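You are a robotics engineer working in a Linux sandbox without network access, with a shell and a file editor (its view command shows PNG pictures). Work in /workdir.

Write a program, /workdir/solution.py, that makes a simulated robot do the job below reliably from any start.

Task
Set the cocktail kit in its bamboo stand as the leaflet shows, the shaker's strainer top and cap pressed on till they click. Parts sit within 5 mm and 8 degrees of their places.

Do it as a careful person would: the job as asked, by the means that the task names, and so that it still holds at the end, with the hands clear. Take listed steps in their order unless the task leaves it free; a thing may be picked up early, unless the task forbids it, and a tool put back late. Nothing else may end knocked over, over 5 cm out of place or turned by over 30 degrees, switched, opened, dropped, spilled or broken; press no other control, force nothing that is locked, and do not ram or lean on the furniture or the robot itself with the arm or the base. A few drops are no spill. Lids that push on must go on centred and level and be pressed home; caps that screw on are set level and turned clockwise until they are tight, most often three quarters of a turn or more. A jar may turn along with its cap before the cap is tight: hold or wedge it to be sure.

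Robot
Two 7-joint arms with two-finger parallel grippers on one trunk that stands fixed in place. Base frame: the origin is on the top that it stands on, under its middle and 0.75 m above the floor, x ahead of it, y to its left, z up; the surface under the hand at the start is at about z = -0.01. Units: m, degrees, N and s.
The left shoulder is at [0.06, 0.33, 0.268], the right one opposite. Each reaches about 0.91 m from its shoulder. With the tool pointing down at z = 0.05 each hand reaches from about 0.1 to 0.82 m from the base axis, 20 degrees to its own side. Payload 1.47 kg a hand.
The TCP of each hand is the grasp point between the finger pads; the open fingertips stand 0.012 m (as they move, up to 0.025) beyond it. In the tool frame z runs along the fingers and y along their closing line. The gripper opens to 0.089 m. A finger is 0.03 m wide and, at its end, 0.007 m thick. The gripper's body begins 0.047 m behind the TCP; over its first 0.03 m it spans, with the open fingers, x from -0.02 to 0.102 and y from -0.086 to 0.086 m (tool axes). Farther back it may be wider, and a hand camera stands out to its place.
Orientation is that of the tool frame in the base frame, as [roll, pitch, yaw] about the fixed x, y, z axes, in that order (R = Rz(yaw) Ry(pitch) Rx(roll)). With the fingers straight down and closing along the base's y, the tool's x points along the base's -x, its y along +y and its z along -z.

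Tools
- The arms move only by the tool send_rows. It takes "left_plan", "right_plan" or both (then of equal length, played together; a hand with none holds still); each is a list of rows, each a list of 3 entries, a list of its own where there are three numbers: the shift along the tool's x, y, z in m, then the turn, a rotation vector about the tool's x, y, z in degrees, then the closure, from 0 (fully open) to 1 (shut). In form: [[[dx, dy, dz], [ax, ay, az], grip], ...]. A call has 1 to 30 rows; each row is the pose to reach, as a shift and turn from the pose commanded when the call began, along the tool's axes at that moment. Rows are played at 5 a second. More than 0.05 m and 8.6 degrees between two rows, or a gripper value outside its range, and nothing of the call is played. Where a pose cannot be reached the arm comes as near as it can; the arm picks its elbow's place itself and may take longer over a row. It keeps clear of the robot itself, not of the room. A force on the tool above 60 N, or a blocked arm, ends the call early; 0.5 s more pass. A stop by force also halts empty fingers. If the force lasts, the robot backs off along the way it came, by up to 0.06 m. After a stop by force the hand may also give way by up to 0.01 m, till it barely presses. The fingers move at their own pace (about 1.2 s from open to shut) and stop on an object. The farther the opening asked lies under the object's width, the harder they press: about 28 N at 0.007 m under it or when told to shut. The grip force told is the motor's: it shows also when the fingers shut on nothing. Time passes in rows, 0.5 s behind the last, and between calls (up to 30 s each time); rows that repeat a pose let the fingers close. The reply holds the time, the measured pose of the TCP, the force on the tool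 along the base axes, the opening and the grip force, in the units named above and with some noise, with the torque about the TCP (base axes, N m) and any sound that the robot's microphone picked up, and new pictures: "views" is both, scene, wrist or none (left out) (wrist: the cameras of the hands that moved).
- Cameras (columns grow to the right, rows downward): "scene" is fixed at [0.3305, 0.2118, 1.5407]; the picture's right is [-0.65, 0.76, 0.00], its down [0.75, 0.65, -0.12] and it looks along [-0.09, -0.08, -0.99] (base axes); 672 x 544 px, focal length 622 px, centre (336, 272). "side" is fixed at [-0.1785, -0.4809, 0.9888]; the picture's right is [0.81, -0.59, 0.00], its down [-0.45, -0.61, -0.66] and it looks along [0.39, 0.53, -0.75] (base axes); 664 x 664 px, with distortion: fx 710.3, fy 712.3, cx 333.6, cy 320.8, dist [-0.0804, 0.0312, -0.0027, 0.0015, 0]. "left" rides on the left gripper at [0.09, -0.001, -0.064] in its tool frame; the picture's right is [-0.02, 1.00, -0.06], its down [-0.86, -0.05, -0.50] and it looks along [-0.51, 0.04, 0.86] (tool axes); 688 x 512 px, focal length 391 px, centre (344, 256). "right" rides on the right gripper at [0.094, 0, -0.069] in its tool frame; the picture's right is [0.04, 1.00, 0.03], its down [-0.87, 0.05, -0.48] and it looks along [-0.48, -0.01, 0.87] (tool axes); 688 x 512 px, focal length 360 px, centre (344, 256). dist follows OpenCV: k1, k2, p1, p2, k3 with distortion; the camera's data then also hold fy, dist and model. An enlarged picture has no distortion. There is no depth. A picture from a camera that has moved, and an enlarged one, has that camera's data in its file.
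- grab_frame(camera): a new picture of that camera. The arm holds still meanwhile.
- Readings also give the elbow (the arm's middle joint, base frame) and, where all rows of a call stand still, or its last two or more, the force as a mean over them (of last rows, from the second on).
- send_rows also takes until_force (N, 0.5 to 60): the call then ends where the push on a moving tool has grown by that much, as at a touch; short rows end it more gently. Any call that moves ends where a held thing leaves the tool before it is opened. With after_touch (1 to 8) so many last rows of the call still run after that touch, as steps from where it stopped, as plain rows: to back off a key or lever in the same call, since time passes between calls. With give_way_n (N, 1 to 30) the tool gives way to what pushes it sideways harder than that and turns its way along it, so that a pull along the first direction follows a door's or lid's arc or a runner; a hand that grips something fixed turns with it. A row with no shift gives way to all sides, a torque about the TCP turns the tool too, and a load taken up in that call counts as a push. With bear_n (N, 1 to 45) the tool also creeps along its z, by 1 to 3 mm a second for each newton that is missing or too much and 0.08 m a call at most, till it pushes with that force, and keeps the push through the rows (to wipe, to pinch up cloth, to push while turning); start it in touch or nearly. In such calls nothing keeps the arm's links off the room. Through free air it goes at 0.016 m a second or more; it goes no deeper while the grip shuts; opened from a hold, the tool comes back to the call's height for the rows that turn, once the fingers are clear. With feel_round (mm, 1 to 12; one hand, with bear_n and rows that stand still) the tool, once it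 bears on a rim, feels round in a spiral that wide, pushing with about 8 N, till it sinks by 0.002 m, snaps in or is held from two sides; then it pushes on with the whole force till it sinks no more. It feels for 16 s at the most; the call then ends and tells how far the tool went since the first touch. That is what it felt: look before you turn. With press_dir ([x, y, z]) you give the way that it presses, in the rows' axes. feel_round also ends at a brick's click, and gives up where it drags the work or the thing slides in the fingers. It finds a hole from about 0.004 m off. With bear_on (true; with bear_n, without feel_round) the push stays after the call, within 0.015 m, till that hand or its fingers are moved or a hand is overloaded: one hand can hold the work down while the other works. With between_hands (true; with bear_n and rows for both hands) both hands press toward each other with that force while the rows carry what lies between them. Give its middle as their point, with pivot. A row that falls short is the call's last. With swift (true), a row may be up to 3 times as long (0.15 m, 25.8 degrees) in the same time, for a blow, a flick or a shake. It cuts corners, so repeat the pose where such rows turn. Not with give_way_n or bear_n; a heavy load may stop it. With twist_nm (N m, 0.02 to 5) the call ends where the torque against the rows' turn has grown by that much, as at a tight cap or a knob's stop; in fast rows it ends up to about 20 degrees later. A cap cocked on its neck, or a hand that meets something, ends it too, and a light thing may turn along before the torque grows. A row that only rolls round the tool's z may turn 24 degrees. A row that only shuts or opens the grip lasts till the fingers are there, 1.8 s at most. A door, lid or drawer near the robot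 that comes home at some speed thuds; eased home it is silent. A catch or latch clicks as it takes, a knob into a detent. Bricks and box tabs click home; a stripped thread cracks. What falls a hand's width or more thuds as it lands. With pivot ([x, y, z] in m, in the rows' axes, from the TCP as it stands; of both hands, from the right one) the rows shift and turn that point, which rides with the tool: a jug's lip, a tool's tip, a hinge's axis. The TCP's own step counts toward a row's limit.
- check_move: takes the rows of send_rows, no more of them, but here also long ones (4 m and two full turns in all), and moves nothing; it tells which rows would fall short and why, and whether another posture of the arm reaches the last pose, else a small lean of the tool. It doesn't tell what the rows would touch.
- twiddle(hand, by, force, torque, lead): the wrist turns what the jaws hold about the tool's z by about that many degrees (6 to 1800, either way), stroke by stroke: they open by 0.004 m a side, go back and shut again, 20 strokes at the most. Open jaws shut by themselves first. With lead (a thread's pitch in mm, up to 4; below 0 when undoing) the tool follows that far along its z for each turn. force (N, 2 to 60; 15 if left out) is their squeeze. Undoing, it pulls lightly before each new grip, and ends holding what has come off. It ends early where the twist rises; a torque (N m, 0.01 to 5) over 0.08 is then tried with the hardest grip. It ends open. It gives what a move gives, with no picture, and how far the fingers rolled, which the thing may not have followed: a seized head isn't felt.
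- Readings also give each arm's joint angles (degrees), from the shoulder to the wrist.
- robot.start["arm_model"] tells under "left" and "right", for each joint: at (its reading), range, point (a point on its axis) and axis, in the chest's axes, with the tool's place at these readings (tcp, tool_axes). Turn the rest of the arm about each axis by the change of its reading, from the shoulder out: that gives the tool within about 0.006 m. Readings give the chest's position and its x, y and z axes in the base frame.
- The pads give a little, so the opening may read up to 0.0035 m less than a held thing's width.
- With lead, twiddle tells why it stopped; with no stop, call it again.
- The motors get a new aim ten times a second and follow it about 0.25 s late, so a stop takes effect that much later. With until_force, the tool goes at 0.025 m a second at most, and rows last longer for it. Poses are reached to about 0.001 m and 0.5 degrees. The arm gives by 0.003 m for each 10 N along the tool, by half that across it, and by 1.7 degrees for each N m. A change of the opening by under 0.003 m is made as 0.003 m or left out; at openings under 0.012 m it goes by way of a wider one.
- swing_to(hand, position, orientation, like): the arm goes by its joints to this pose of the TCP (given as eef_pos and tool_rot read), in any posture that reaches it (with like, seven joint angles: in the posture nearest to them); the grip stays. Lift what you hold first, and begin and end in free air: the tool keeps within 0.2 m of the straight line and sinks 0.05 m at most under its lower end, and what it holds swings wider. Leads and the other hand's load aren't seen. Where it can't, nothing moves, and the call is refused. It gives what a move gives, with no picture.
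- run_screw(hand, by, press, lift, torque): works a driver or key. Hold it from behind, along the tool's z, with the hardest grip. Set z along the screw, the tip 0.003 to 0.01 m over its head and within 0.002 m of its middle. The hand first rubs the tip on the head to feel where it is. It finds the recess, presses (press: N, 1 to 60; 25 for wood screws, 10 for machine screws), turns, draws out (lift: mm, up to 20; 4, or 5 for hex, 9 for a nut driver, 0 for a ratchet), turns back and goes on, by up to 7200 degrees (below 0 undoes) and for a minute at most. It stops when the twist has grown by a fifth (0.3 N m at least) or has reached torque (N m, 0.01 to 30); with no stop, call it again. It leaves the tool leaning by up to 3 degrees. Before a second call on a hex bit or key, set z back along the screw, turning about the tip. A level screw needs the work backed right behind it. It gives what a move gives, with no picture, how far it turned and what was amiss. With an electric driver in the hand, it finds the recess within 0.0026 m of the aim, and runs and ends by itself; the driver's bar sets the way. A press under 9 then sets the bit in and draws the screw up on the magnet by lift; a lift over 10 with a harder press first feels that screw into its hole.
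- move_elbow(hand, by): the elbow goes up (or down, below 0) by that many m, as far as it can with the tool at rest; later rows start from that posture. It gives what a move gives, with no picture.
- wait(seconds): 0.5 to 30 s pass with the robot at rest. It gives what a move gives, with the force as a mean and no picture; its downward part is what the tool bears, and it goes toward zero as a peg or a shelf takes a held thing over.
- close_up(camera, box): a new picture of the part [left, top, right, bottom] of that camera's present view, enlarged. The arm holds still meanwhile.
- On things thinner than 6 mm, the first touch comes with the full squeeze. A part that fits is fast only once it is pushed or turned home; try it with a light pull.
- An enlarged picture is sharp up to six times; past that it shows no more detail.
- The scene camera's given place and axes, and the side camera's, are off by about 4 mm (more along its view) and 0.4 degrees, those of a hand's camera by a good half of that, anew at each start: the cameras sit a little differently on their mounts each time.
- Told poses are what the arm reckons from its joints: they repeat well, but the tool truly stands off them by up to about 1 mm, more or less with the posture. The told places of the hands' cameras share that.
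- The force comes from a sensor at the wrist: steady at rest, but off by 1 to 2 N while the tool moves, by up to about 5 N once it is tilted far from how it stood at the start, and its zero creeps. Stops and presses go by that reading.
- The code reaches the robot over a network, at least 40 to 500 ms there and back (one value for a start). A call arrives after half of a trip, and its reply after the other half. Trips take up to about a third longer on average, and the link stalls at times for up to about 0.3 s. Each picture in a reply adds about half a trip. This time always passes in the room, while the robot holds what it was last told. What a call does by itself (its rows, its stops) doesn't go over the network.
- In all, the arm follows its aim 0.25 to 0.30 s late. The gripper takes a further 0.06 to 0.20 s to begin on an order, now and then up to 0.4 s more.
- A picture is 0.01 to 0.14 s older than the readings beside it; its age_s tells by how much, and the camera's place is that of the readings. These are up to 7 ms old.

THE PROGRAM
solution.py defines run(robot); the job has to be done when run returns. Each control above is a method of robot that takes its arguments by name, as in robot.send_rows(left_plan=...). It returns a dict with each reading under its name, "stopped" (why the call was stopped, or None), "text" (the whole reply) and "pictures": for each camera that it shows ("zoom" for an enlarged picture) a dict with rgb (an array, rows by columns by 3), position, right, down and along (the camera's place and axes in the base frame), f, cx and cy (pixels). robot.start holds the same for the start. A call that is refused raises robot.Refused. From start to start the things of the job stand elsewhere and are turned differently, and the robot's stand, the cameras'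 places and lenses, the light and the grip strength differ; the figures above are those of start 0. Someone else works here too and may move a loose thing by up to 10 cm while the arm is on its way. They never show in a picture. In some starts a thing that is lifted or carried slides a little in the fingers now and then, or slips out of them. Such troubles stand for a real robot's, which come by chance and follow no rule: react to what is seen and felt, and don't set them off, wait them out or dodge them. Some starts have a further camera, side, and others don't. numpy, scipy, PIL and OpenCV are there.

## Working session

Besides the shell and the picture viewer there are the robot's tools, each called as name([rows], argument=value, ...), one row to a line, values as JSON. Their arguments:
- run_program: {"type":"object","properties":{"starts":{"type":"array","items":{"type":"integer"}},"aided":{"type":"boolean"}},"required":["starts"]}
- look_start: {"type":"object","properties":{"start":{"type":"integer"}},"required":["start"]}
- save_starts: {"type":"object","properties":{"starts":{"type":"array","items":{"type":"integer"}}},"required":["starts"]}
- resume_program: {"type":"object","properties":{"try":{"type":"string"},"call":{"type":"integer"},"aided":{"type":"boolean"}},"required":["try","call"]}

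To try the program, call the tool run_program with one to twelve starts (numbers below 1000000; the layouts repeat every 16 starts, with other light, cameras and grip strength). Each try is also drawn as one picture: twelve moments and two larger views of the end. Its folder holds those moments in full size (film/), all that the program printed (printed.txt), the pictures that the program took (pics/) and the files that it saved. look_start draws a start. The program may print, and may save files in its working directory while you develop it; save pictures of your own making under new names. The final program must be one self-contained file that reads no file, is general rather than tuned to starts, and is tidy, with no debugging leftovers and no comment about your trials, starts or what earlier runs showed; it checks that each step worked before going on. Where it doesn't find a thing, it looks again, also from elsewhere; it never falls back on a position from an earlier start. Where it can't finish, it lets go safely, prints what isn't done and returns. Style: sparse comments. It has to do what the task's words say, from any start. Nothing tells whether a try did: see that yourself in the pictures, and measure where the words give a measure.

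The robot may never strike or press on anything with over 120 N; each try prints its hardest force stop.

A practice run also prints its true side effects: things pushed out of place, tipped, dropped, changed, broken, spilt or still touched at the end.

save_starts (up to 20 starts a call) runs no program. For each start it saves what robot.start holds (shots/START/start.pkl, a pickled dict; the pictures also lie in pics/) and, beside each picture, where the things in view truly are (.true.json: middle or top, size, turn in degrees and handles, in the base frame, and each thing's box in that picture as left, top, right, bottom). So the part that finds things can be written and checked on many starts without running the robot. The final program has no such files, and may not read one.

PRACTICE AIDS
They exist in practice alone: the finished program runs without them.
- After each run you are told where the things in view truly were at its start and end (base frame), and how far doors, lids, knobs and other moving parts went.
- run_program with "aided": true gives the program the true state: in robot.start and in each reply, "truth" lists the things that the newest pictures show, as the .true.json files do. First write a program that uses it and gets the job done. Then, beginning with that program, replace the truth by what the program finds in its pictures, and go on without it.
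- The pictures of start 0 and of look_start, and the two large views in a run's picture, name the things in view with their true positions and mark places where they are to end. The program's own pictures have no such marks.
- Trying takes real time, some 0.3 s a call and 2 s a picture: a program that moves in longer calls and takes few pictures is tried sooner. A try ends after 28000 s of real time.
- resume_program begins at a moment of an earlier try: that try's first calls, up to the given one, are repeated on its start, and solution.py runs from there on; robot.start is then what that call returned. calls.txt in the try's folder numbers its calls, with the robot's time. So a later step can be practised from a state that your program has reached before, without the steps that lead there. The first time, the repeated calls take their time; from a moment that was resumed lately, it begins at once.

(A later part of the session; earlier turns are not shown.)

```bash
cd /workdir && wc -l src/*.py && ls runs 2>/dev/null | tail; ls
```

```text
   122 src/a_base.py
    70 src/b_kin.py
   307 src/c_body.py
   102 src/d_view.py
   238 src/e_shapes.py
   184 src/f_fit.py
   124 src/g_rig.py
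   296 src/h_plan.py
   107 src/i_find.py
   135 src/j_work.py
   210 src/k_scout.py
   444 src/m_job.py
  2339 total
016_start114
016_start115
017_start200
017_start201
017_start202
017_start203
018_start204
018_start205
018_start206
018_start207
build.py
cases
dev.py
dr.sh
ed.py
exp
mont.py
nt.sh
pics
py
rec.py
runs
shots
solution.py
src
src_v1
src_v2
src_v3
start0
sumr.sh
v
```

```bash
cd /workdir && cat src/a_base.py src/b_kin.py src/c_body.py
```

```text
"""Sets a cocktail kit in its bamboo stand with a two-armed robot."""
import functools
import itertools
import math
import re

import cv2
import numpy as np
from scipy import ndimage
from scipy.optimize import least_squares
from scipy.spatial.transform import Rotation

DEG = math.pi / 180
EX, EY, EZ = np.eye(3)
HANDS = ("left", "right")


class Failed(Exception):
    """A step did not work out."""


class Refusal(Failed):
    """The robot refused a call."""


class Blocked(Failed):
    """An arm found no way."""


class Missing(Failed):
    """A part is nowhere to be seen."""


class Shifted(Failed):
    """The stand is not where it was."""


# ---------------------------------------------------------------- geometry

def vec(*values):
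    return np.array(values, float)


def unit(v):
    v = np.asarray(v, float)
    return v / np.maximum(np.linalg.norm(v, axis=-1, keepdims=True), 1e-12)


def norm(v):
    return float(np.linalg.norm(v))


def wrap(angle):
    return (angle + math.pi) % (2 * math.pi) - math.pi


def turn(rotvec):
    return cv2.Rodrigues(np.array(rotvec, float))[0]


def turn_of(matrix):
    return Rotation.from_matrix(matrix).as_rotvec()


def pose(position=(0, 0, 0), rotation=np.eye(3)):
    result = np.eye(4)
    result[:3, :3] = rotation
    result[:3, 3] = position
    return result


def frame(position, z, x):
    """The pose with this z axis whose x axis is as near to x as it can be."""
    z = unit(z)
    y = unit(np.cross(z, x))
    return pose(position, np.column_stack([np.cross(y, z), y, z]))


def upright(position, yaw=0.0):
    return pose(position, turn(EZ * yaw))


def inverse(T):
    return pose(-T[:3, :3].T @ T[:3, 3], T[:3, :3].T)


def shifted(T, offset):
    return pose(T[:3, 3] + offset, T[:3, :3])


def apply(T, points):
    return np.asarray(points, float) @ T[:3, :3].T + T[:3, 3]


def heading(angle):
    return vec(math.cos(angle), math.sin(angle), 0)


def azimuth(v):
    return math.atan2(v[1], v[0])


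def between(a, b):
    return math.acos(np.clip(unit(a) @ unit(b), -1, 1))


def gap(A, B):
    """Distance and angle between two poses."""
    return norm(A[:3, 3] - B[:3, 3]), norm(turn_of(A[:3, :3].T @ B[:3, :3]))


def line(A, B, step, step_angle):
    """Poses from A (left out) to B."""
    distance, angle = gap(A, B)
    count = max(1, math.ceil(max(distance / step, angle / step_angle)))
    rotvec = turn_of(A[:3, :3].T @ B[:3, :3])
    return [pose(A[:3, 3] + t * (B[:3, 3] - A[:3, 3]), A[:3, :3] @ turn(rotvec * t))
            for t in np.arange(1, count + 1) / count]


def other(hand):
    return HANDS[hand == HANDS[0]]


# -------------------------------------------------------------- kinematics

class Chain:
    """One arm's kinematics, for many postures at once."""

    def __init__(self, start, hand):
        model = start["arm_model"][hand]
        chest = pose(start["chest position"], np.array(start["chest axes"]).T)
        self.at = np.radians(model["at"])
        self.low, self.high = np.radians(model["range"]).T
        self.points = apply(chest, model["point"])
        self.axes = unit(np.array(model["axis"]) @ chest[:3, :3].T)
        self.tool = read_pose(start, hand)
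        self.skew = np.array([np.cross(np.eye(3), axis) for axis in self.axes])
        self.skew2 = self.skew @ self.skew

    def links(self, q):
        """How each link has moved since the model's posture: (n, 7, 4, 4)."""
        angle = (np.atleast_2d(q) - self.at)[:, :, None, None]
        moves = np.zeros(angle.shape[:2] + (4, 4))
        rotation = np.eye(3) + np.sin(angle) * self.skew + (1 - np.cos(angle)) * self.skew2
        moves[..., :3, :3] = rotation
        moves[..., :3, 3] = self.points - (rotation @ self.points[:, :, None])[..., 0]
        moves[..., 3, 3] = 1
        for j in range(1, 7):
            moves[:, j] = moves[:, j - 1] @ moves[:, j]
        return moves

    def forward(self, q):
        return self.links(q)[:, 6] @ self.tool

    def jacobian(self, q):
        moves = self.links(q)
        tool = moves[:, 6] @ self.tool
        axes = (moves[..., :3, :3] @ self.axes[:, :, None])[..., 0]
        points = (moves[..., :3, :3] @ self.points[:, :, None])[..., 0] + moves[..., :3, 3]
        columns = np.concatenate([np.cross(axes, tool[:, None, :3, 3] - points), 0.3 * axes], 2)
        return tool, columns.transpose(0, 2, 1)

    def solve(self, goals, seeds, rounds=30, margin=2 * DEG):
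        """Postures near the seeds that reach the goals, and which of them do."""
        q = np.array(np.atleast_2d(seeds), float)
        goals = np.broadcast_to(goals, (len(q), 4, 4))
        done = np.zeros(len(q), bool)
        live = np.arange(len(q))
        for _ in range(rounds):
            tool, jacobian = self.jacobian(q[live])
            rest = goals[live, :3, :3] @ tool[:, :3, :3].transpose(0, 2, 1)
            sine = 0.5 * (rest[:, [2, 0, 1], [1, 2, 0]] - rest[:, [1, 2, 0], [2, 0, 1]])
            angle = np.arctan2(np.linalg.norm(sine, axis=1), 0.5 * (np.trace(rest, axis1=1, axis2=2) - 1))
            error = np.hstack([goals[live, :3, 3] - tool[:, :3, 3], 0.3 * unit(sine) * angle[:, None]])
            size = np.linalg.norm(error, axis=1)
            busy = size > 2e-4
            done[live[~busy]] = True
            live, jacobian, error, size = live[busy], jacobian[busy], error[busy], size[busy]
            if not len(live):
                break
            across = jacobian.transpose(0, 2, 1)
            damping = (2e-5 + 0.03 * size ** 2)[:, None, None] * np.eye(6)
            step = (across @ np.linalg.solve(jacobian @ across + damping, error[..., None]))[..., 0]
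            step /= np.maximum(1, np.abs(step).max(1, keepdims=True) / 0.6)
            q[live] = np.clip(q[live] + step, self.low + margin, self.high - margin)
        return q, done


def read_pose(reply, hand):
    rotation = Rotation.from_euler("xyz", reply[hand + "_tool_rot"], degrees=True)
    return pose(reply[hand + "_eef_pos"], rotation.as_matrix())


# -------------------------------------------------------- collision shapes

def beads(a, b, radius, spacing=1.0):
    """Balls (x, y, z, radius) that fill a capsule."""
    count = math.ceil(norm(np.subtract(b, a)) / (radius * spacing)) + 1
    return np.column_stack([np.linspace(a, b, count), np.full(count, radius)])


# Link, ends and radius of the right arm's capsules, with all joints at zero.
LIMBS = (
    (0, (0, 0, 0.04), (0, 0, 0.268), 0.05),
    (1, (0, 0.03, 0.268), (0, 0.068, 0.268), 0.055),
    (1, (0, 0.068, 0.31), (0, 0.062, 0.38), 0.054),
    (1, (0, 0.025, 0.41), (0, 0, 0.45), 0.054),
    (2, (0, 0, 0.49), (0.0525, 0, 0.561), 0.052),
    (3, (0.0525, -0.058, 0.561), (-0.005, -0.055, 0.655), 0.052),
    (3, (-0.025, -0.01, 0.675), (-0.025, 0, 0.76), 0.048),
    (4, (-0.025, -0.03, 0.79), (-0.025, -0.055, 0.85), 0.037),
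    (4, (-0.025, -0.05, 0.9), (-0.025, -0.05, 0.9), 0.043),
    (5, (-0.025, 0, 0.9036), (-0.101, 0, 0.88), 0.05),
    (5, (-0.101, 0, 0.92), (-0.101, 0, 0.99), 0.042),
)
MAST = np.vstack([
    beads((0, 0, 0.1), (-0.15, 0, 0.7), 0.03),
    beads((0, 0, 0.015), (0, 0, 0.045), 0.052),
    beads((-0.08, 0, 0.095), (0.04, 0, 0.095), 0.032),
    beads((-0.12, -0.03, 0.8), (-0.12, 0.03, 0.8), 0.075),
])
PALM = np.vstack([
    beads((0.005, -0.022, -0.069), (0.005, 0.022, -0.069), 0.028),
    beads((0.003, -0.02, -0.098), (0.003, 0.02, -0.098), 0.034),
    beads((0, -0.012, -0.13), (0, 0.012, -0.13), 0.039),
    beads((-0.042, 0, -0.108), (-0.042, 0, -0.088), 0.02),
    beads((0.045, 0, -0.112), (0.075, 0, -0.089), 0.012),
])
OPEN = 0.0888
NO_BALLS = np.zeros((0, 4))


def fingertip(width):
    """How far the fingertips stand beyond the TCP at this opening."""
    return math.sqrt(0.055 ** 2 - (width / 2 - 0.0089) ** 2) - 0.030


def fingers(width):
    y, z = width / 2, fingertip(width)
    finger = np.vstack([
        beads((-0.0115, y + 0.0037, z - 0.004), (0.0115, y + 0.0037, z - 0.004), 0.004, 2),
        beads((-0.0105, y + 0.005, z - 0.013), (0.0105, y + 0.005, z - 0.013), 0.0053, 2),
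        beads((-0.0095, y + 0.006, z - 0.023), (0.0095, y + 0.006, z - 0.023), 0.0062, 2),
        beads((-0.008, y + 0.0075, z - 0.034), (0.008, y + 0.0075, z - 0.034), 0.008, 2),
        [(0, y + 0.014, z - 0.046, 0.014), (0, y + 0.027, z - 0.06, 0.014),
         (0, y / 2 + 0.045, z / 2 - 0.078, 0.015)],
    ])
    return np.vstack([finger, finger * (1, -1, 1, 1)])


def place_balls(T, balls):
    """The balls moved by one pose or by a stack of poses."""
    centres = balls[:, :3] @ np.swapaxes(T[..., :3, :3], -1, -2) + T[..., None, :3, 3]
    return np.concatenate([centres, np.broadcast_to(balls[:, 3:], centres.shape[:-1] + (1,))], -1)


def ball_gap(a, b):
    """Least distance between two sets of balls, for each posture."""
    square = ((a[..., :3] ** 2).sum(-1)[..., :, None] + (b[..., :3] ** 2).sum(-1)[..., None, :]
              - 2 * a[..., :3] @ np.swapaxes(b[..., :3], -1, -2))
    return (np.sqrt(np.maximum(square, 0)) - a[..., :, None, 3] - b[..., None, :, 3]).min((-1, -2))


def box(low, high):
    return pose((np.add(low, high)) / 2), np.subtract(high, low) / 2, 0.0


def drum(radius, bottom, top):
    return pose((0, 0, (bottom + top) / 2)), vec(0, 0, (top - bottom) / 2), radius


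def place_solids(T, solids, scale=1.0):
    return [(T @ pose(P[:3, 3] * scale, P[:3, :3]), half * scale, radius * scale)
            for P, half, radius in solids]


class Room:
    """The table top with boxes and cylinders on it."""

    def __init__(self, floor, solids):
        self.floor = floor
        self.solids = [(inverse(P), half, radius) for P, half, radius in solids]

    def solid_distance(self, points, reach=0.13):
        flat = points.reshape(-1, 3)
        least = np.full(len(flat), reach)
        for back, half, radius in self.solids:
            out = np.abs(flat @ back[:3, :3].T + back[:3, 3]) - half
            near = np.flatnonzero((out[:, 0] < reach + radius) & (out[:, 1] < reach + radius) & (out[:, 2] < reach))
            out = out[near]
            side = np.hypot(*np.maximum(out[:, :2], 0).T) + np.minimum(out[:, :2].max(1), 0) - radius
            distance = (np.hypot(np.maximum(side, 0), np.maximum(out[:, 2], 0))
                        + np.minimum(np.maximum(side, out[:, 2]), 0))
            least[near] = np.minimum(least[near], distance)
        return least.reshape(points.shape[:-1])

    def shows(self, eye, points):
        way = points[:, None] + (eye - points)[:, None] * np.geomspace(0.012, 0.95, 36)[:, None]
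        return self.solid_distance(way, 0.01).min(1) > 0

    def clearance(self, balls):
        distance = np.minimum(self.solid_distance(balls[..., :3]), balls[..., 2] - self.floor)
        return (distance - balls[..., 3]).min(-1)


class Arm(Chain):
    """An arm with its shape, its camera and its present state."""

    def __init__(self, start, hand):
        super().__init__(start, hand)
        self.hand = hand
        self.base = self.points[0] * (1, 1, 0)
        self.mount = inverse(self.tool) @ camera_pose(start["pictures"][hand])
        mirror = (1, -1 if hand == "left" else 1, 1)
        zero = self.links(np.zeros(7))[0]
        groups = [(link, place_balls(inverse(zero[link]) @ pose(self.base), beads(a, b, r) * (*mirror, 1)))
                  for link, a, b, r in LIMBS]
        self.limbs = np.vstack([balls for _, balls in groups])
        self.link_of = np.concatenate([[link] * len(balls) for link, balls in groups])
        self.column = self.limbs[self.link_of == 0]
        self.palm = np.vstack([PALM, (*apply(self.mount, (0, 0, -0.013)), 0.02)])
        self.q, self.pose, self.aim = self.at, self.tool, self.tool
        self.width = self.opening = OPEN
        self.force = np.zeros(3)
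        self.load = NO_BALLS

    def hand_balls(self, widths=None):
        return np.vstack([self.palm] + [fingers(w) for w in widths or [self.width]])

    def shape(self, q, widths=None):
        """Balls of the links and of the hand, and the tool's pose, for each posture."""
        moves = self.links(q)
        own = moves[:, self.link_of]
        centres = (own[..., :3, :3] @ self.limbs[:, :3, None])[..., 0] + own[..., :3, 3]
        limbs = np.concatenate([centres, np.broadcast_to(self.limbs[:, 3:], centres.shape[:2] + (1,))], 2)
        tool = moves[:, 6] @ self.tool
        return limbs, place_balls(tool, self.hand_balls(widths)), tool

    def balls(self, q=None):
        limbs, hand, _ = self.shape(self.q if q is None else q)
        return np.concatenate([limbs, hand], 1).reshape(-1, 4)

    def bulk(self, q=None, load=None):
        """Balls of the arm and its load, over all the postures."""
        carried = place_balls(self.forward(self.q if q is None else q), self.load if load is None else load)
        return np.vstack([self.balls(q), carried.reshape(-1, 4)])

    def gaps(self, q, room, others, widths=None, load=None):
        """Clearances for each posture: hand to room, load to room, links to room, all to the robot."""
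        limbs, hand, tool = self.shape(q, widths)
        load = self.load if load is None else load
        carried = place_balls(tool, load)
        link = self.link_of
        far = np.concatenate([hand, carried], 1)
        moving = np.concatenate([limbs[:, link > 0], far], 1)
        robot = np.minimum.reduce([
            ball_gap(moving, np.vstack([MAST, others])),
            ball_gap(far, limbs[:, link < 4]),
            ball_gap(hand[:, len(self.palm) - 1:len(self.palm)], limbs[:, link == 4]),
            ball_gap(limbs[:, link > 3], limbs[:, link < 2]),
        ])
        return np.column_stack([
            room.clearance(hand), room.clearance(carried) if len(load) else np.ones(len(tool)),
            room.clearance(limbs[:, link > 0]), robot])

    def slack(self, q):
        """How far each posture is from the nearest joint stop."""
        return np.minimum(q - self.low, self.high - q).min(-1)


# ------------------------------------------------------------------- paths

JOINT_WEIGHT = vec(1.0, 1.0, 0.8, 0.8, 0.5, 0.5, 0.3)
JOINT_SLACK = 13 * DEG
TRAVEL_GAPS = vec(0.03, 0.03, 0.035, 0.03)
WORK_GAPS = vec(0.001, -1.0, 0.018, 0.014)
RANDOM = np.random.default_rng(0)


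def joint_distance(a, b):
    return np.linalg.norm((a - b) * JOINT_WEIGHT, axis=-1)


def seed_postures(arm, goals):
    """One random posture for each goal, most of them elbow-up and facing it."""
    count = len(goals)
    wrist = goals[:, :3, 3] - 0.25 * goals[:, :3, 2] - arm.base
    q = RANDOM.uniform(vec(-70, -50, -70, 50, -120, 10, -160), vec(70, 50, 70, 140, 120, 130, 160), (count, 7)) * DEG
    q[:, 0] += np.arctan2(wrist[:, 1], wrist[:, 0]) * arm.axes[0, 2]
    flipped = RANDOM.uniform(size=count) < 0.2
    q[flipped, 4:6] = wrap(q[flipped, 4:6] * (1, -1) + (math.pi, 0))
    return np.clip(q, arm.low + JOINT_SLACK, arm.high - JOINT_SLACK)


def follow(arm, tracks, room, others, widths=None, load=None, tries=6, start=None, entry=TRAVEL_GAPS):
    """Postures that carry the tool along tracks of equally many poses.

    Gives (cost, track number, postures), the best first.
    """
    tracks = np.asarray(tracks)
    if start is None:
        index = np.repeat(np.arange(len(tracks)), tries)
        seeds = seed_postures(arm, tracks[index, 0])
        seeds[::tries] = arm.q
        q, ok = arm.solve(tracks[index, 0], seeds, 40, JOINT_SLACK + 8 * DEG)
    else:
        index = np.arange(len(tracks))
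        q, ok = arm.solve(tracks[:, 0], np.tile(start, (len(tracks), 1)))
    slack = JOINT_SLACK if start is None else JOINT_SLACK / 2
    index, path = index[ok], q[ok, None]
    for k in range(1, tracks.shape[1]):
        if not len(index):
            return []
        q, ok = arm.solve(tracks[index, k], path[:, -1], 10)
        ok &= (arm.slack(q) > slack) & (np.abs(q - path[:, -1]).max(1) < 28 * DEG)
        index, path = index[ok], np.concatenate([path, q[:, None]], 1)[ok]
    cost = np.zeros(len(index))
    for k in reversed(range(tracks.shape[1])):
        if not len(index):
            return []
        q = path[:, k]
        gaps = np.vstack([arm.gaps(q[i:i + 64], room, others, widths, load) for i in range(0, len(q), 64)])
        agility = np.linalg.svd(arm.jacobian(q)[1], compute_uv=False)[:, -1]
        strain = (np.maximum(0.05 - gaps[:, 2:], 0).sum(1) * 50 + np.maximum(0.034 - gaps[:, 3], 0) * 250
                  + np.maximum(0.1 - agility, 0) * 30 + np.maximum(30 * DEG - arm.slack(q), 0) * 3
                  + np.maximum(np.abs(q[:, 1]) - 65 * DEG, 0) + 1.2 * (q[:, 5] < 0))
        ok = (gaps > (entry if k == 0 and start is None else WORK_GAPS)).all(1) & (agility > 0.03)
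        index, path, cost = index[ok], path[ok], np.maximum(cost, strain)[ok]
    cost += 0.35 * joint_distance(path[:, 0], arm.q)
    return [(cost[i], index[i], path[i]) for i in np.argsort(cost)]


def find_path(arm, goal, room, others, detour=False):
    """Postures to swing through on the way to the goal, or None."""
    ends = np.array([arm.q, goal])
    at_ends = np.minimum(arm.gaps(ends, room, others) - 0.004, TRAVEL_GAPS)

    def clear(q):
        ease = 0.06 * joint_distance(q[:, None], ends)[:, :, None]
        need = np.minimum((at_ends + ease).min(1), TRAVEL_GAPS)
        return (arm.gaps(q, room, others) > need).all(1)

    def advance(a, b):
        steps = np.linspace(a, b, math.ceil(joint_distance(a, b) / 0.05) + 2)[1:]
        reached = a
        for i in range(0, len(steps), 10):
            ok = clear(steps[i:i + 10])
            if not ok.all():
                return steps[i + ok.argmin() - 2] if i + ok.argmin() > 1 else a
            reached = steps[i:i + 10][-1]
        return reached

    def joined(a, b):
        return np.allclose(advance(a, b), b)

    def branch(tree, i):
        return [] if i is None else branch(tree, tree[i][1]) + [tree[i][0]]

    def grow(tree, target):
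        i = int(joint_distance(np.array([q for q, _ in tree]), target).argmin())
        tree.append((advance(tree[i][0], target), i))
        return tree[-1][0]

    if not detour and joined(*ends):
        return [goal]
    low, high = arm.low + JOINT_SLACK, arm.high - JOINT_SLACK
    share = RANDOM.uniform(0, 1, (300, 1))
    spread = RANDOM.normal(size=(300, 7)) * RANDOM.uniform(0.1, 0.7, (300, 1))
    vias = np.clip(ends[0] + share * (ends[1] - ends[0]) + spread, low, high)
    vias = vias[clear(vias)]
    lengths = joint_distance(vias[:, None], ends).sum(1) + detour * RANDOM.uniform(0, 5, len(vias))
    if len(arm.load):
        lengths += 6 * np.maximum(arm.forward(vias)[:, 2, 3] - 0.28, 0)
    for via in vias[np.argsort(lengths)][:80]:
        if joined(ends[0], via) and joined(goal, via):
            return [via, goal]
    trees = [[(ends[0], None)], [(ends[1], None)]]
    for k in range(700):
        target = np.clip(ends[RANDOM.integers(2)] + RANDOM.normal(size=7) * RANDOM.uniform(0.2, 1.4), low, high)
        tip = grow(trees[k % 2], target)
        if np.allclose(grow(trees[1 - k % 2], tip), tip):
            nodes = branch(trees[0], -1) + branch(trees[1], -1)[::-1]
            path, i = [], 0
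            while i < len(nodes) - 1:
                i = next(j for j in range(len(nodes) - 1, i, -1) if j == i + 1 or joined(nodes[i], nodes[j]))
                path.append(nodes[i])
            return path
    return None


def short_swings(arm, a, b):
    """Splits a swing till the tool keeps near the straight line in each piece."""
    way = arm.forward(np.linspace(a, b, 13))[:, :3, 3]
    bulge = np.linalg.norm(way - np.linspace(way[0], way[-1], 13), axis=1).max()
    if bulge < 0.13 and way[:, 2].min() > min(way[0, 2], way[-1, 2]) - 0.03 and np.abs(b - a).max() < 170 * DEG:
        return [b]
    middle = (a + b) / 2
    return short_swings(arm, a, middle) + short_swings(arm, middle, b)
```

```bash
cd /workdir && cat src/m_job.py
```

```text
# ------------------------------------------------------------------ the job

HOVER = 0.008


class Hold:
    """A part in a hand."""

    def __init__(self, part, scale, arm, grasp):
        self.part, self.scale, self.arm, self.grasp = part, scale, arm, grasp
        self.depth = part.depth * scale
        self.pads = apply(inverse(grasp.pose), grasp.point)
        self.way, self.spin, self.kept = None, None, []
        arm.load = grasp.load(self.thing)

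    @property
    def thing(self):
        return Thing(self.part.shape, self.arm.pose @ inverse(self.grasp.pose), self.scale)

    def keep_views(self, views):
        """Keeps views of the part for the next fits, in which they ride with the hand."""
        self.kept = [(view, inverse(self.arm.pose) @ view.pose) for view in views]

    def refit(self, views, room, pushed=0.0):
        """Finds how the part now sits in the fingers; it may have been pushed that far up through them."""
        for view, relative in self.kept:
            view.pose = self.arm.pose @ relative
        views = views + [view for view, _ in self.kept]
        thing, pivot = self.thing, apply(self.arm.pose, self.pads)
        (x, y, z), axis = self.arm.pose[:3, :3].T, thing.pose[:3, 2]
        twists = [y * 2 * DEG, np.cross(y, axis) * 1.2 * DEG] + [axis * 2 * DEG] * (thing.shape in (STRAINER, OPENER))
        ways = freedom([x * 0.002, z * 0.002, y * MM], twists)

        def slid(slide, swivel):
            guess = moved(thing.at(shifted(thing.pose, axis * slide)), vec(0, 0, 0, *(y * swivel), 0), pivot)
            return Fit(guess, views, ways, pivot, room=room)

        steady = Fit(thing, views, 0.35 * ways, pivot, room=room)
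        if pushed and not steady.share:
            return True
        steady.bonus = 0.04
        fit = best_fit([steady] + [slid(0.006 * k, 0) for k in range(-2, 2 + round(pushed / 0.006))])
        if fit.score < 0.58:
            swivelled = [slid(0.009 * k, a * DEG) for k in (-2, -1, 0) for a in range(-42, 43, 7)]
            fit = best_fit([fit] + [each for each in swivelled if each.score > 0.55])
        fit = Fit(fit.thing, views, 0.5 * ways, pivot, 1, room)
        note("  in hand", fit.scores.values(), apply(inverse(thing.pose), fit.thing.point(self.grasp.point / self.scale)) * 1e3 - self.grasp.point * 1e3, gap(thing.pose, fit.thing.pose)[1] / DEG)  #DEV
        keep(self.part.name, views, fit.thing)  #DEV
        if fit.score < 0.4:
            return False
        self.grasp.pose = inverse(fit.thing.pose) @ self.arm.pose
        self.arm.load = self.grasp.load(thing)
        return True


class Job(Scout):
    """Sets the parts in their places, and sets right what goes wrong."""

    def __init__(self, robot):
        super().__init__(robot)
        self.hold = None

    def approach(self, way, opening=FINGERTIPS.width):
        self.planner.tried.append(way.pose)
        self.rig.set_opening(way.arm, opening)
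        self.enter(way)
        return way.arm

    def grip(self, arm, grasp):
        self.rig.set_opening(arm, max(grasp.width - 0.012, 0))
        note("  width", arm.width, grasp.width)  #DEV
        if not max(grasp.width - 0.0055, 0.0012) < arm.width < grasp.width + 0.003:
            raise Failed("the fingers did not close on it")

    def confirm(self, shape, hand):
        """Measures a loose thing from close by."""
        thing, room = self.things[shape], self.room(shape)
        ways = on_table(0.002, 0, 0.5 * MM) if thing.is_round else on_table(0.002, DEG, 0.5 * MM)
        for camera in (hand, *self.rig.fixed):
            view = self.rig.look(camera, thing.corners(0.012))
            fit = Fit(thing, [view], ways, room=room)
            note("  before grasp", camera, fit.score, fit.share, (fit.thing.middle - thing.middle) * 1e3)  #DEV
            keep(shape.name, [view], fit.thing)  #DEV
            if fit.share > 0.25:
                if fit.score < 0.48:
                    raise Failed("it is not where it was")
                self.things[shape] = fit.thing
                break
        return self.things[shape]

    def is_flipped(self, strainer, hand):
        """Whether the strainer lies on its other face, going by the wires of its coil."""
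        expected = apply(inverse(strainer.pose), self.rig.camera(hand)[:3, 3])[1] < 0
        coil = Thing(COIL, spins(strainer.pose, 2)[0 if expected else 1], strainer.scale)
        fit = Fit(coil, [self.rig.look(hand, strainer.corners(0.012))], on_table(0.1 * MM), starts=1, doubt=MM)
        note("  coil", expected, fit.score, fit.share)  #DEV
        return fit.share > 0.15 and (fit.score > 0.55) != expected

    def take(self, part, face_known=False):
        shape, thing = part.shape, self.things[part.shape]
        way, taken = self.planner.transfer(part, thing, part.seated(self.things[part.base]),
                                           self.obstacles(), self.obstacles(shape))
        if way is None:
            self.drag(thing)
            raise Failed("there was no room to grip it")
        grasp, relative = way.grasp, inverse(thing.pose) @ way.pose
        note("take", part.name, way.arm.hand, grasp, taken)  #DEV
        arm = self.approach(way, grasp.opening)
        thing = self.confirm(shape, arm.hand)
        if shape is STRAINER and not face_known and self.is_flipped(thing, arm.hand):
            self.things[shape] = thing.at(spins(thing.pose, 2)[1])
            return self.take(part, True)
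        self.rig.glide(arm, pick_track(thing.pose @ relative)[1])
        thing = self.confirm(shape, arm.hand)
        _, near, goal, _, lifted = pick_track(thing.pose @ relative)
        self.rig.glide(arm, near, goal, step=0.004, until_force=6)
        if gap(arm.pose, goal)[0] > 0.004:
            raise Failed("the fingers met something")
        if grasp.scrapes:
            self.rig.glide(arm, backed(goal, -0.009), step=MM, until_force=4)
            self.rig.glide(arm, backed(arm.aim, max(fingertip(grasp.width) - fingertip(grasp.opening) - MM, 0)))
            grasp.pose = inverse(thing.pose) @ arm.pose
        self.grip(arm, grasp)
        self.hold = Hold(part, thing.scale, arm, grasp)
        self.rig.snapped = False
        self.planner.tried = []
        del self.things[shape]
        self.rig.glide(arm, backed(arm.aim, 0, 0.004), backed(arm.aim, 0, 0.012), lifted, step=0.015)
        if taken:
            self.hand_over(self.hold, taken)

    def drag(self, thing):
        """Draws a part out into the open, with the fingertips on its back."""
        room, outline = self.obstacles(thing.shape), thing.edges(thing.middle + EZ)[0]

        def freeness(pull):
            return (sum(room.solid_distance(outline + pull * share, 0.04).min() for share in (0.25, 0.75, 1.5))
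                    + 3 * pull @ (0.38 * EX - thing.middle))

        pull = max((0.045 * heading(a) for a in RANDOM.uniform(0, 2 * math.pi, 24)), key=freeness)
        grasps, strokes = [Grasp(FINGERTIPS, 0, 1, EX, slant * DEG, 1) for slant in (0, 30)], []
        for share in (0.5, 0.15, 0.85):
            plumb = thing.point(EZ * share * thing.shape.length) + EZ * np.arange(0, 0.1, MM)[:, None]
            back = pose(plumb[np.argmax(Room(-1, thing.solids()).solid_distance(plumb) > 0.004)])
            strokes += [[T, shifted(T, pull)] for grasp in grasps for T in spins(back, 8) @ grasp.pose]
        way = self.planner.touch(grasps[0], strokes, room)
        arm = self.approach(way)
        self.rig.glide(arm, way.track[1], backed(way.pose, 0.01))
        self.rig.glide(arm, way.pose, backed(way.pose, 0, -0.015), step=0.0015, until_force=3)
        self.rig.glide(arm, shifted(arm.aim, pull), step=0.003, bear_n=4, press_dir=(-arm.aim[2, :3]).tolist())
        self.steer(arm, backed(arm.aim, 0, 0.08))

    def hand_over(self, hold, taken):
        ways = None
        for _ in range(4):
            ways = ways or self.planner.handover(hold.arm, hold.grasp, taken, hold.thing, self.obstacles())
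        if ways is None:
            raise Failed("found no place to hand it over")
        giver, taker = ways[0].arm, ways[1].arm
        self.rig.set_opening(taker, taken.opening + 0.012)
        self.enter(ways[0])
        self.travel(taker, ways[1].postures[0])
        self.rig.wait(0.5)
        seen = hold.refit([self.rig.look(hand, hold.thing.corners(0.02)) for hand in HANDS], None)
        goal = hold.thing.pose @ taken.pose
        if not seen or ball_gap(place_balls(goal, taker.hand_balls(taken.widths)), giver.balls()) < 0.002:
            raise Failed("it has slid too far to be handed over")
        self.rig.glide(taker, backed(goal, 0.05))
        self.rig.glide(taker, goal, step=0.004, until_force=6)
        if gap(taker.pose, goal)[0] > 0.004:
            raise Failed("the fingers met something")
        self.grip(taker, taken)
        giver.load = NO_BALLS
        self.hold = Hold(hold.part, hold.scale, taker, taken)
        self.rig.set_opening(giver, hold.grasp.opening)
        self.steer(giver, backed(giver.aim, 0.12))

    def bring(self, hold):
        """Carries the part over its place, with the other hand's camera watching."""
        seated, way = hold.part.seated(self.things[hold.part.base]), None
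        for _ in range(3):
            way = way or self.planner.place(hold.arm, hold.grasp, hold.part, seated, self.obstacles())
        if way is None:
            raise Failed("found no way to its place")
        hold.way, hold.spin = way, inverse(seated.pose) @ way.pose @ inverse(hold.grasp.pose)
        hold.keep_views([])
        self.enter(way)
        self.watch_mouth(hold, way.pose @ hold.arm.mount)

    def watch_mouth(self, hold, camera):
        """Has the free hand look at the part's opening, across the given camera's line of sight."""
        mouth = self.mouth(hold.part)
        side = unit((camera[:3, 3] - mouth) * (1, 1, 0))
        marks = np.array([mouth + heading(a) * 0.012 + EZ * z for a in range(6) for z in (0.002, 0.02)])
        self.watch(self.mate(hold.arm), marks,
                   lambda d: 3 * (unit(d * (1, 1, 0)) @ side) ** 2 + d[2] + RANDOM.uniform(0, 0.3),
                   hold.arm.bulk(hold.way.postures[2:], NO_BALLS))

    def mouth(self, part):
        return part.above(self.things[part.base], 0)[:3, 3]

    def offset(self, hold):
        return hold.part.offset(hold.thing, self.things[hold.part.base])

    def tool_at(self, hold, height):
        """The tool's pose when the part's foot is at this height over its opening."""
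        return hold.part.above(self.things[hold.part.base], height) @ hold.spin @ hold.grasp.pose

    def look_at_mouth(self, hold, pushed=0.0):
        thing, mouth = hold.thing, self.mouth(hold.part)
        points = np.vstack([thing.corners(0.015), thing.corners() + EZ * pushed, mouth + 0.045 * CROSS])
        return self.look_at_stand(points, mouth, [thing])

    def measure(self, hold, pushed):
        """Measures the held part against its opening; tells whether it was seen."""
        part, views = hold.part, self.look_at_mouth(hold, pushed)
        if part.base is not STAND and not pushed:
            fit = Fit(self.things[part.base], views, on_table(1.5 * MM, 0, MM, 0.6 * DEG), self.mouth(part),
                      room=self.room(part.base, extra=[hold.thing]))
            note("  base", fit.scores.values(), fit.steps)  #DEV
            if fit.score > 0.4:
                self.things[part.base] = fit.thing
        return hold.refit(views, self.room(), pushed)

    def sink(self, hold):
        self.rig.glide(hold.arm, self.tool_at(hold, -hold.depth - 0.008), step=0.0025, until_force=5)
        note("  sunk", self.offset(hold) * 1e3 / hold.scale, hold.arm.force)  #DEV

    def insert(self, hold):
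        """Lowers the part into its opening, and feels for that if the part meets the rim."""
        arm = hold.arm
        hold.keep_views([])
        entry = [self.tool_at(hold, height) for height in (HOVER - MM, -0.006)]
        if self.offset(hold)[2] < -0.006 or not self.rig.glide(arm, *entry, step=MM, until_force=4)["stopped"]:
            self.sink(hold)
        height = self.offset(hold)[2]
        if height > -0.55 * hold.depth:
            note("  blocked", self.offset(hold) * 1e3)  #DEV
            self.rig.rows(arm, [arm.aim] * 3, bear_n=7, feel_round=3, press_dir=(-arm.aim[2, :3]).tolist())
            found = self.offset(hold)[2] < height - 0.002
            note("  felt", self.offset(hold) * 1e3, arm.force)  #DEV
            self.rig.glide(arm, backed(arm.aim, 0, 0.55 * MM * max(arm.force[2], 0)))
            arm.aim = arm.pose
            if found:
                self.sink(hold)

    def hover(self, hold):
        height = self.offset(hold)[2]
        heights = (max(height - 0.02, HOVER + 0.004), HOVER + 0.004, HOVER + MM, HOVER)
        self.rig.glide(hold.arm, backed(hold.arm.aim, 0, max(HOVER - height, 0)),
                       *(self.tool_at(hold, each) for each in heights), step=0.015)

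    def lower(self, hold):
        """Looks and moves by turns till the part is seen deep in its opening; tells whether it is."""
        arm, mate, planned, pushed = hold.arm, self.mate(hold.arm), hold.grasp.pose, 0.0
        for _ in range(12):
            if not self.measure(hold, pushed):
                return False
            *aside, height = self.offset(hold)
            lean = gap(arm.pose, self.tool_at(hold, height))[1]
            note("  at", vec(*aside, height) * 1e3, lean / DEG)  #DEV
            if height < -0.55 * hold.depth:
                return True
            if np.dot(gap(planned, hold.grasp.pose), (1, 0.06)) > 0.007:
                planned, track = hold.grasp.pose, place_track(self.tool_at(hold, -hold.depth), hold.depth)
                if not self.can_follow(arm, track[1:], self.obstacles()):
                    return False
            if height < -0.0025 or not pushed and height < HOVER + 0.006 and norm(aside) < 0.002 and lean < 2 * DEG:
                self.insert(hold)
                pushed = hold.depth + 0.008
                continue
            self.hover(hold)
            if pushed:
                hold.keep_views([view for view in self.look_at_mouth(hold) if view.camera == mate.hand])
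                self.watch_mouth(hold, self.rig.camera(mate.hand))
            pushed = 0.0
        return False

    def seat(self, hold):
        for _ in range(3):
            try:
                self.bring(hold)
                if self.lower(hold):
                    break
                self.lift_out(hold)
            except Shifted:
                self.lift_out(hold)
                self.look_again(self.things[STAND].middle)
        else:
            raise Failed("it did not go in")
        self.things[hold.part.shape] = hold.thing
        self.let_go(hold.arm)
        self.check(hold.part)

    def lift_out(self, hold):
        self.steer(hold.arm, backed(hold.arm.aim, 0, np.clip(0.06 - self.offset(hold)[2], 0, 0.1)))

    def let_go(self, arm):
        """Opens the fingers, at first only a little so that a tall part can settle, and backs away."""
        arm.load, width = NO_BALLS, arm.width
        self.rig.set_opening(arm, width + 0.004)
        self.rig.set_opening(arm, width + SPARE)
        self.steer(arm, *place_track(arm.aim, 0)[-2:])

    def check(self, part):
        seated = part.seated(self.things[part.base])
        views = self.look_at_stand(seated.corners(0.03), seated.middle)
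        fit = best_fit(self.fits_in_place(part, views))
        keep("check", views, fit.thing)  #DEV
        self.things[part.shape] = fit.thing
        note("  check", fit.scores.values(), part.offset(fit.thing, self.things[part.base]) * 1e3 / seated.scale, between(fit.thing.pose[:3, 2], EZ) / DEG, tell(self, part))  #DEV
        if fit.score < 0.48 or not self.sits(part):
            raise Failed("it is not seen in its place")

    def press(self, part):
        """Presses a lid with the fingertips, harder step by step, till it clicks."""
        thing = self.things[part.shape]
        grasp, top = Grasp(FINGERTIPS, 0, 1, EX, 0, 1), thing.pose @ pose(EZ * thing.shape.length * thing.scale)
        way = self.planner.touch(grasp, [[T] for T in spins(top, ROUND) @ grasp.pose], self.obstacles(part.shape))
        arm = self.approach(way)
        self.rig.glide(arm, backed(way.pose, 0.03), backed(way.pose, 0.006))
        zero = arm.force
        self.rig.glide(arm, backed(way.pose, -0.002), step=0.0015)
        for _ in range(24):
            drift = arm.pose[:3, 3] - way.pose[:3, 3]
            if self.rig.snapped or norm(arm.force - zero) > 51 or norm(drift) > 0.008:
                break
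            self.rig.glide(arm, shifted(arm.aim, -0.0025 * EZ - drift * (1, 1, 0)), step=MM)
        note("  pressed", drift * 1e3, arm.force - zero)  #DEV
        self.rig.glide(arm, way.pose, backed(way.pose, 0.07), step=0.012)
        if not self.rig.snapped:
            raise Failed("it did not click")

    def square(self, part):
        """Pinches the spoon's bowl square to the stand, and turns it round if it then faces the back."""
        seated, twists = part.seated(self.things[STAND]), [[0]]
        grasp = Grasp(Grip([193], 5.5, offset=2), 0, seated.scale, EX, 0, 1)
        grasp.widths.append(0.04)
        for _ in range(3):
            strokes = [[seated.pose @ upright((0, 0, 0), angle) @ T for angle in twist]
                       for T in spins(grasp.pose, 2) for twist in twists]
            way = self.planner.touch(grasp, strokes, self.obstacles(part.shape))
            arm = self.approach(way, grasp.widths[-1])
            self.rig.glide(arm, backed(way.pose, 0.05))
            if self.rig.glide(arm, way.pose, step=0.005, until_force=5)["stopped"]:
                raise Failed("the fingers met something")
            self.grip(arm, grasp)
            self.rig.glide(arm, *way.track[2:-2])
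            self.let_go(arm)
            views = self.look_at_stand(seated.corners(0.03), seated.middle)
            front, back = (Fit(seated.at(T), views, on_table(MM, 2 * DEG, 1.5 * MM, 1.5 * DEG), self.mouth(part),
                               room=self.room(part.shape)) for T in spins(seated.pose, 2))
            note("  faces", front.score, front.trust, back.trust, tell(self, part))  #DEV
            if max(front.score, back.score) < 0.42:
                raise Failed("it is not seen in its place")
            if front.trust > back.trust - 0.015:
                return
            twists = np.linspace((math.pi, -math.pi), 0, 10).T
        raise Failed("it faces the back")

    def put_down(self, hold):
        self.lift_out(hold)
        way = self.planner.lay(hold.arm, hold.grasp, hold.thing, self.obstacles())
        self.enter(way)
        self.rig.glide(hold.arm, backed(way.pose, 0, 0.03))
        self.rig.glide(hold.arm, backed(way.pose, 0, -0.01), step=0.003, until_force=4)
        self.let_go(hold.arm)

    def free_hands(self):
        """Sets down what is held and takes the hands clear; gives where the part last was, if it was in a hand."""
        hold, self.hold = self.hold, None
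        last = hold and hold.thing.middle
        for arm in sorted(self.arms.values(), key=lambda arm: len(arm.load)):
            for _ in range(3):
                try:
                    if len(arm.load):
                        self.put_down(hold)
                        last = hold.thing.middle
                    elif arm.gaps(arm.q, self.obstacles(), self.mate(arm).bulk())[0, [0, 3]].min() < 0.025:
                        self.let_go(arm)
                    break
                except Failed:
                    last = hold and hold.thing.middle
        self.rig.wait(2)
        return last

    def install(self, part):
        """Sets one part; tells whether it is done."""
        near = None
        for _ in range(9):
            try:
                if part.shape not in self.things:
                    self.refind(part.shape, near)
                if not self.sits(part):
                    self.take(part)
                    self.seat(self.hold)
                self.hold = None
                if part.base is not STAND and not self.rig.snapped:
                    self.press(part)
                if part.shape is SPOON:
                    self.square(part)
                return True
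            except Failed as trouble:
                note("TROUBLE", part.name, trouble)  #DEV
                print(f"The {part.name}: {trouble}.")
                if isinstance(trouble, Missing):
                    break
                near = self.free_hands()
                if part.shape in self.things:
                    near = self.things.pop(part.shape).middle
        return False

    def inspect(self):
        """The parts that a last look finds out of their places."""
        stand = self.things[STAND]
        points = np.vstack([stand.corners(), stand.corners() + 0.18 * EZ])
        views = self.look_round(stand.middle + 0.05 * CROSS + 0.12 * EZ, points, (0.38,))
        self.review(views)
        for part in filter(self.sits, PARTS):
            fit = best_fit(self.fits_in_place(part, views, DOUBT))
            note("inspect", part.name, fit.score, fit.share, part.offset(fit.thing, self.things[part.base]) * 1e3, tell(self, part))  #DEV
            if fit.share > 0.3 and fit.score < 0.4:
                del self.things[part.shape]
        return [part for part in PARTS if not self.sits(part)]


def run(robot):
    job, undone = Job(robot), list(PARTS)
    try:
        job.survey()
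        for _ in range(2):
            for part in list(undone):
                if PART_OF.get(part.base) not in undone and job.install(part):
                    undone.remove(part)
            astray = job.inspect()
            undone = [part for part in PARTS if part in undone or part in astray]
            if not undone:
                break
    except Failed as trouble:
        print(f"Stopped: {trouble}.")
        job.free_hands()
    print("Not done: " + ", ".join(part.name for part in undone) if undone else "The kit is set.")
```

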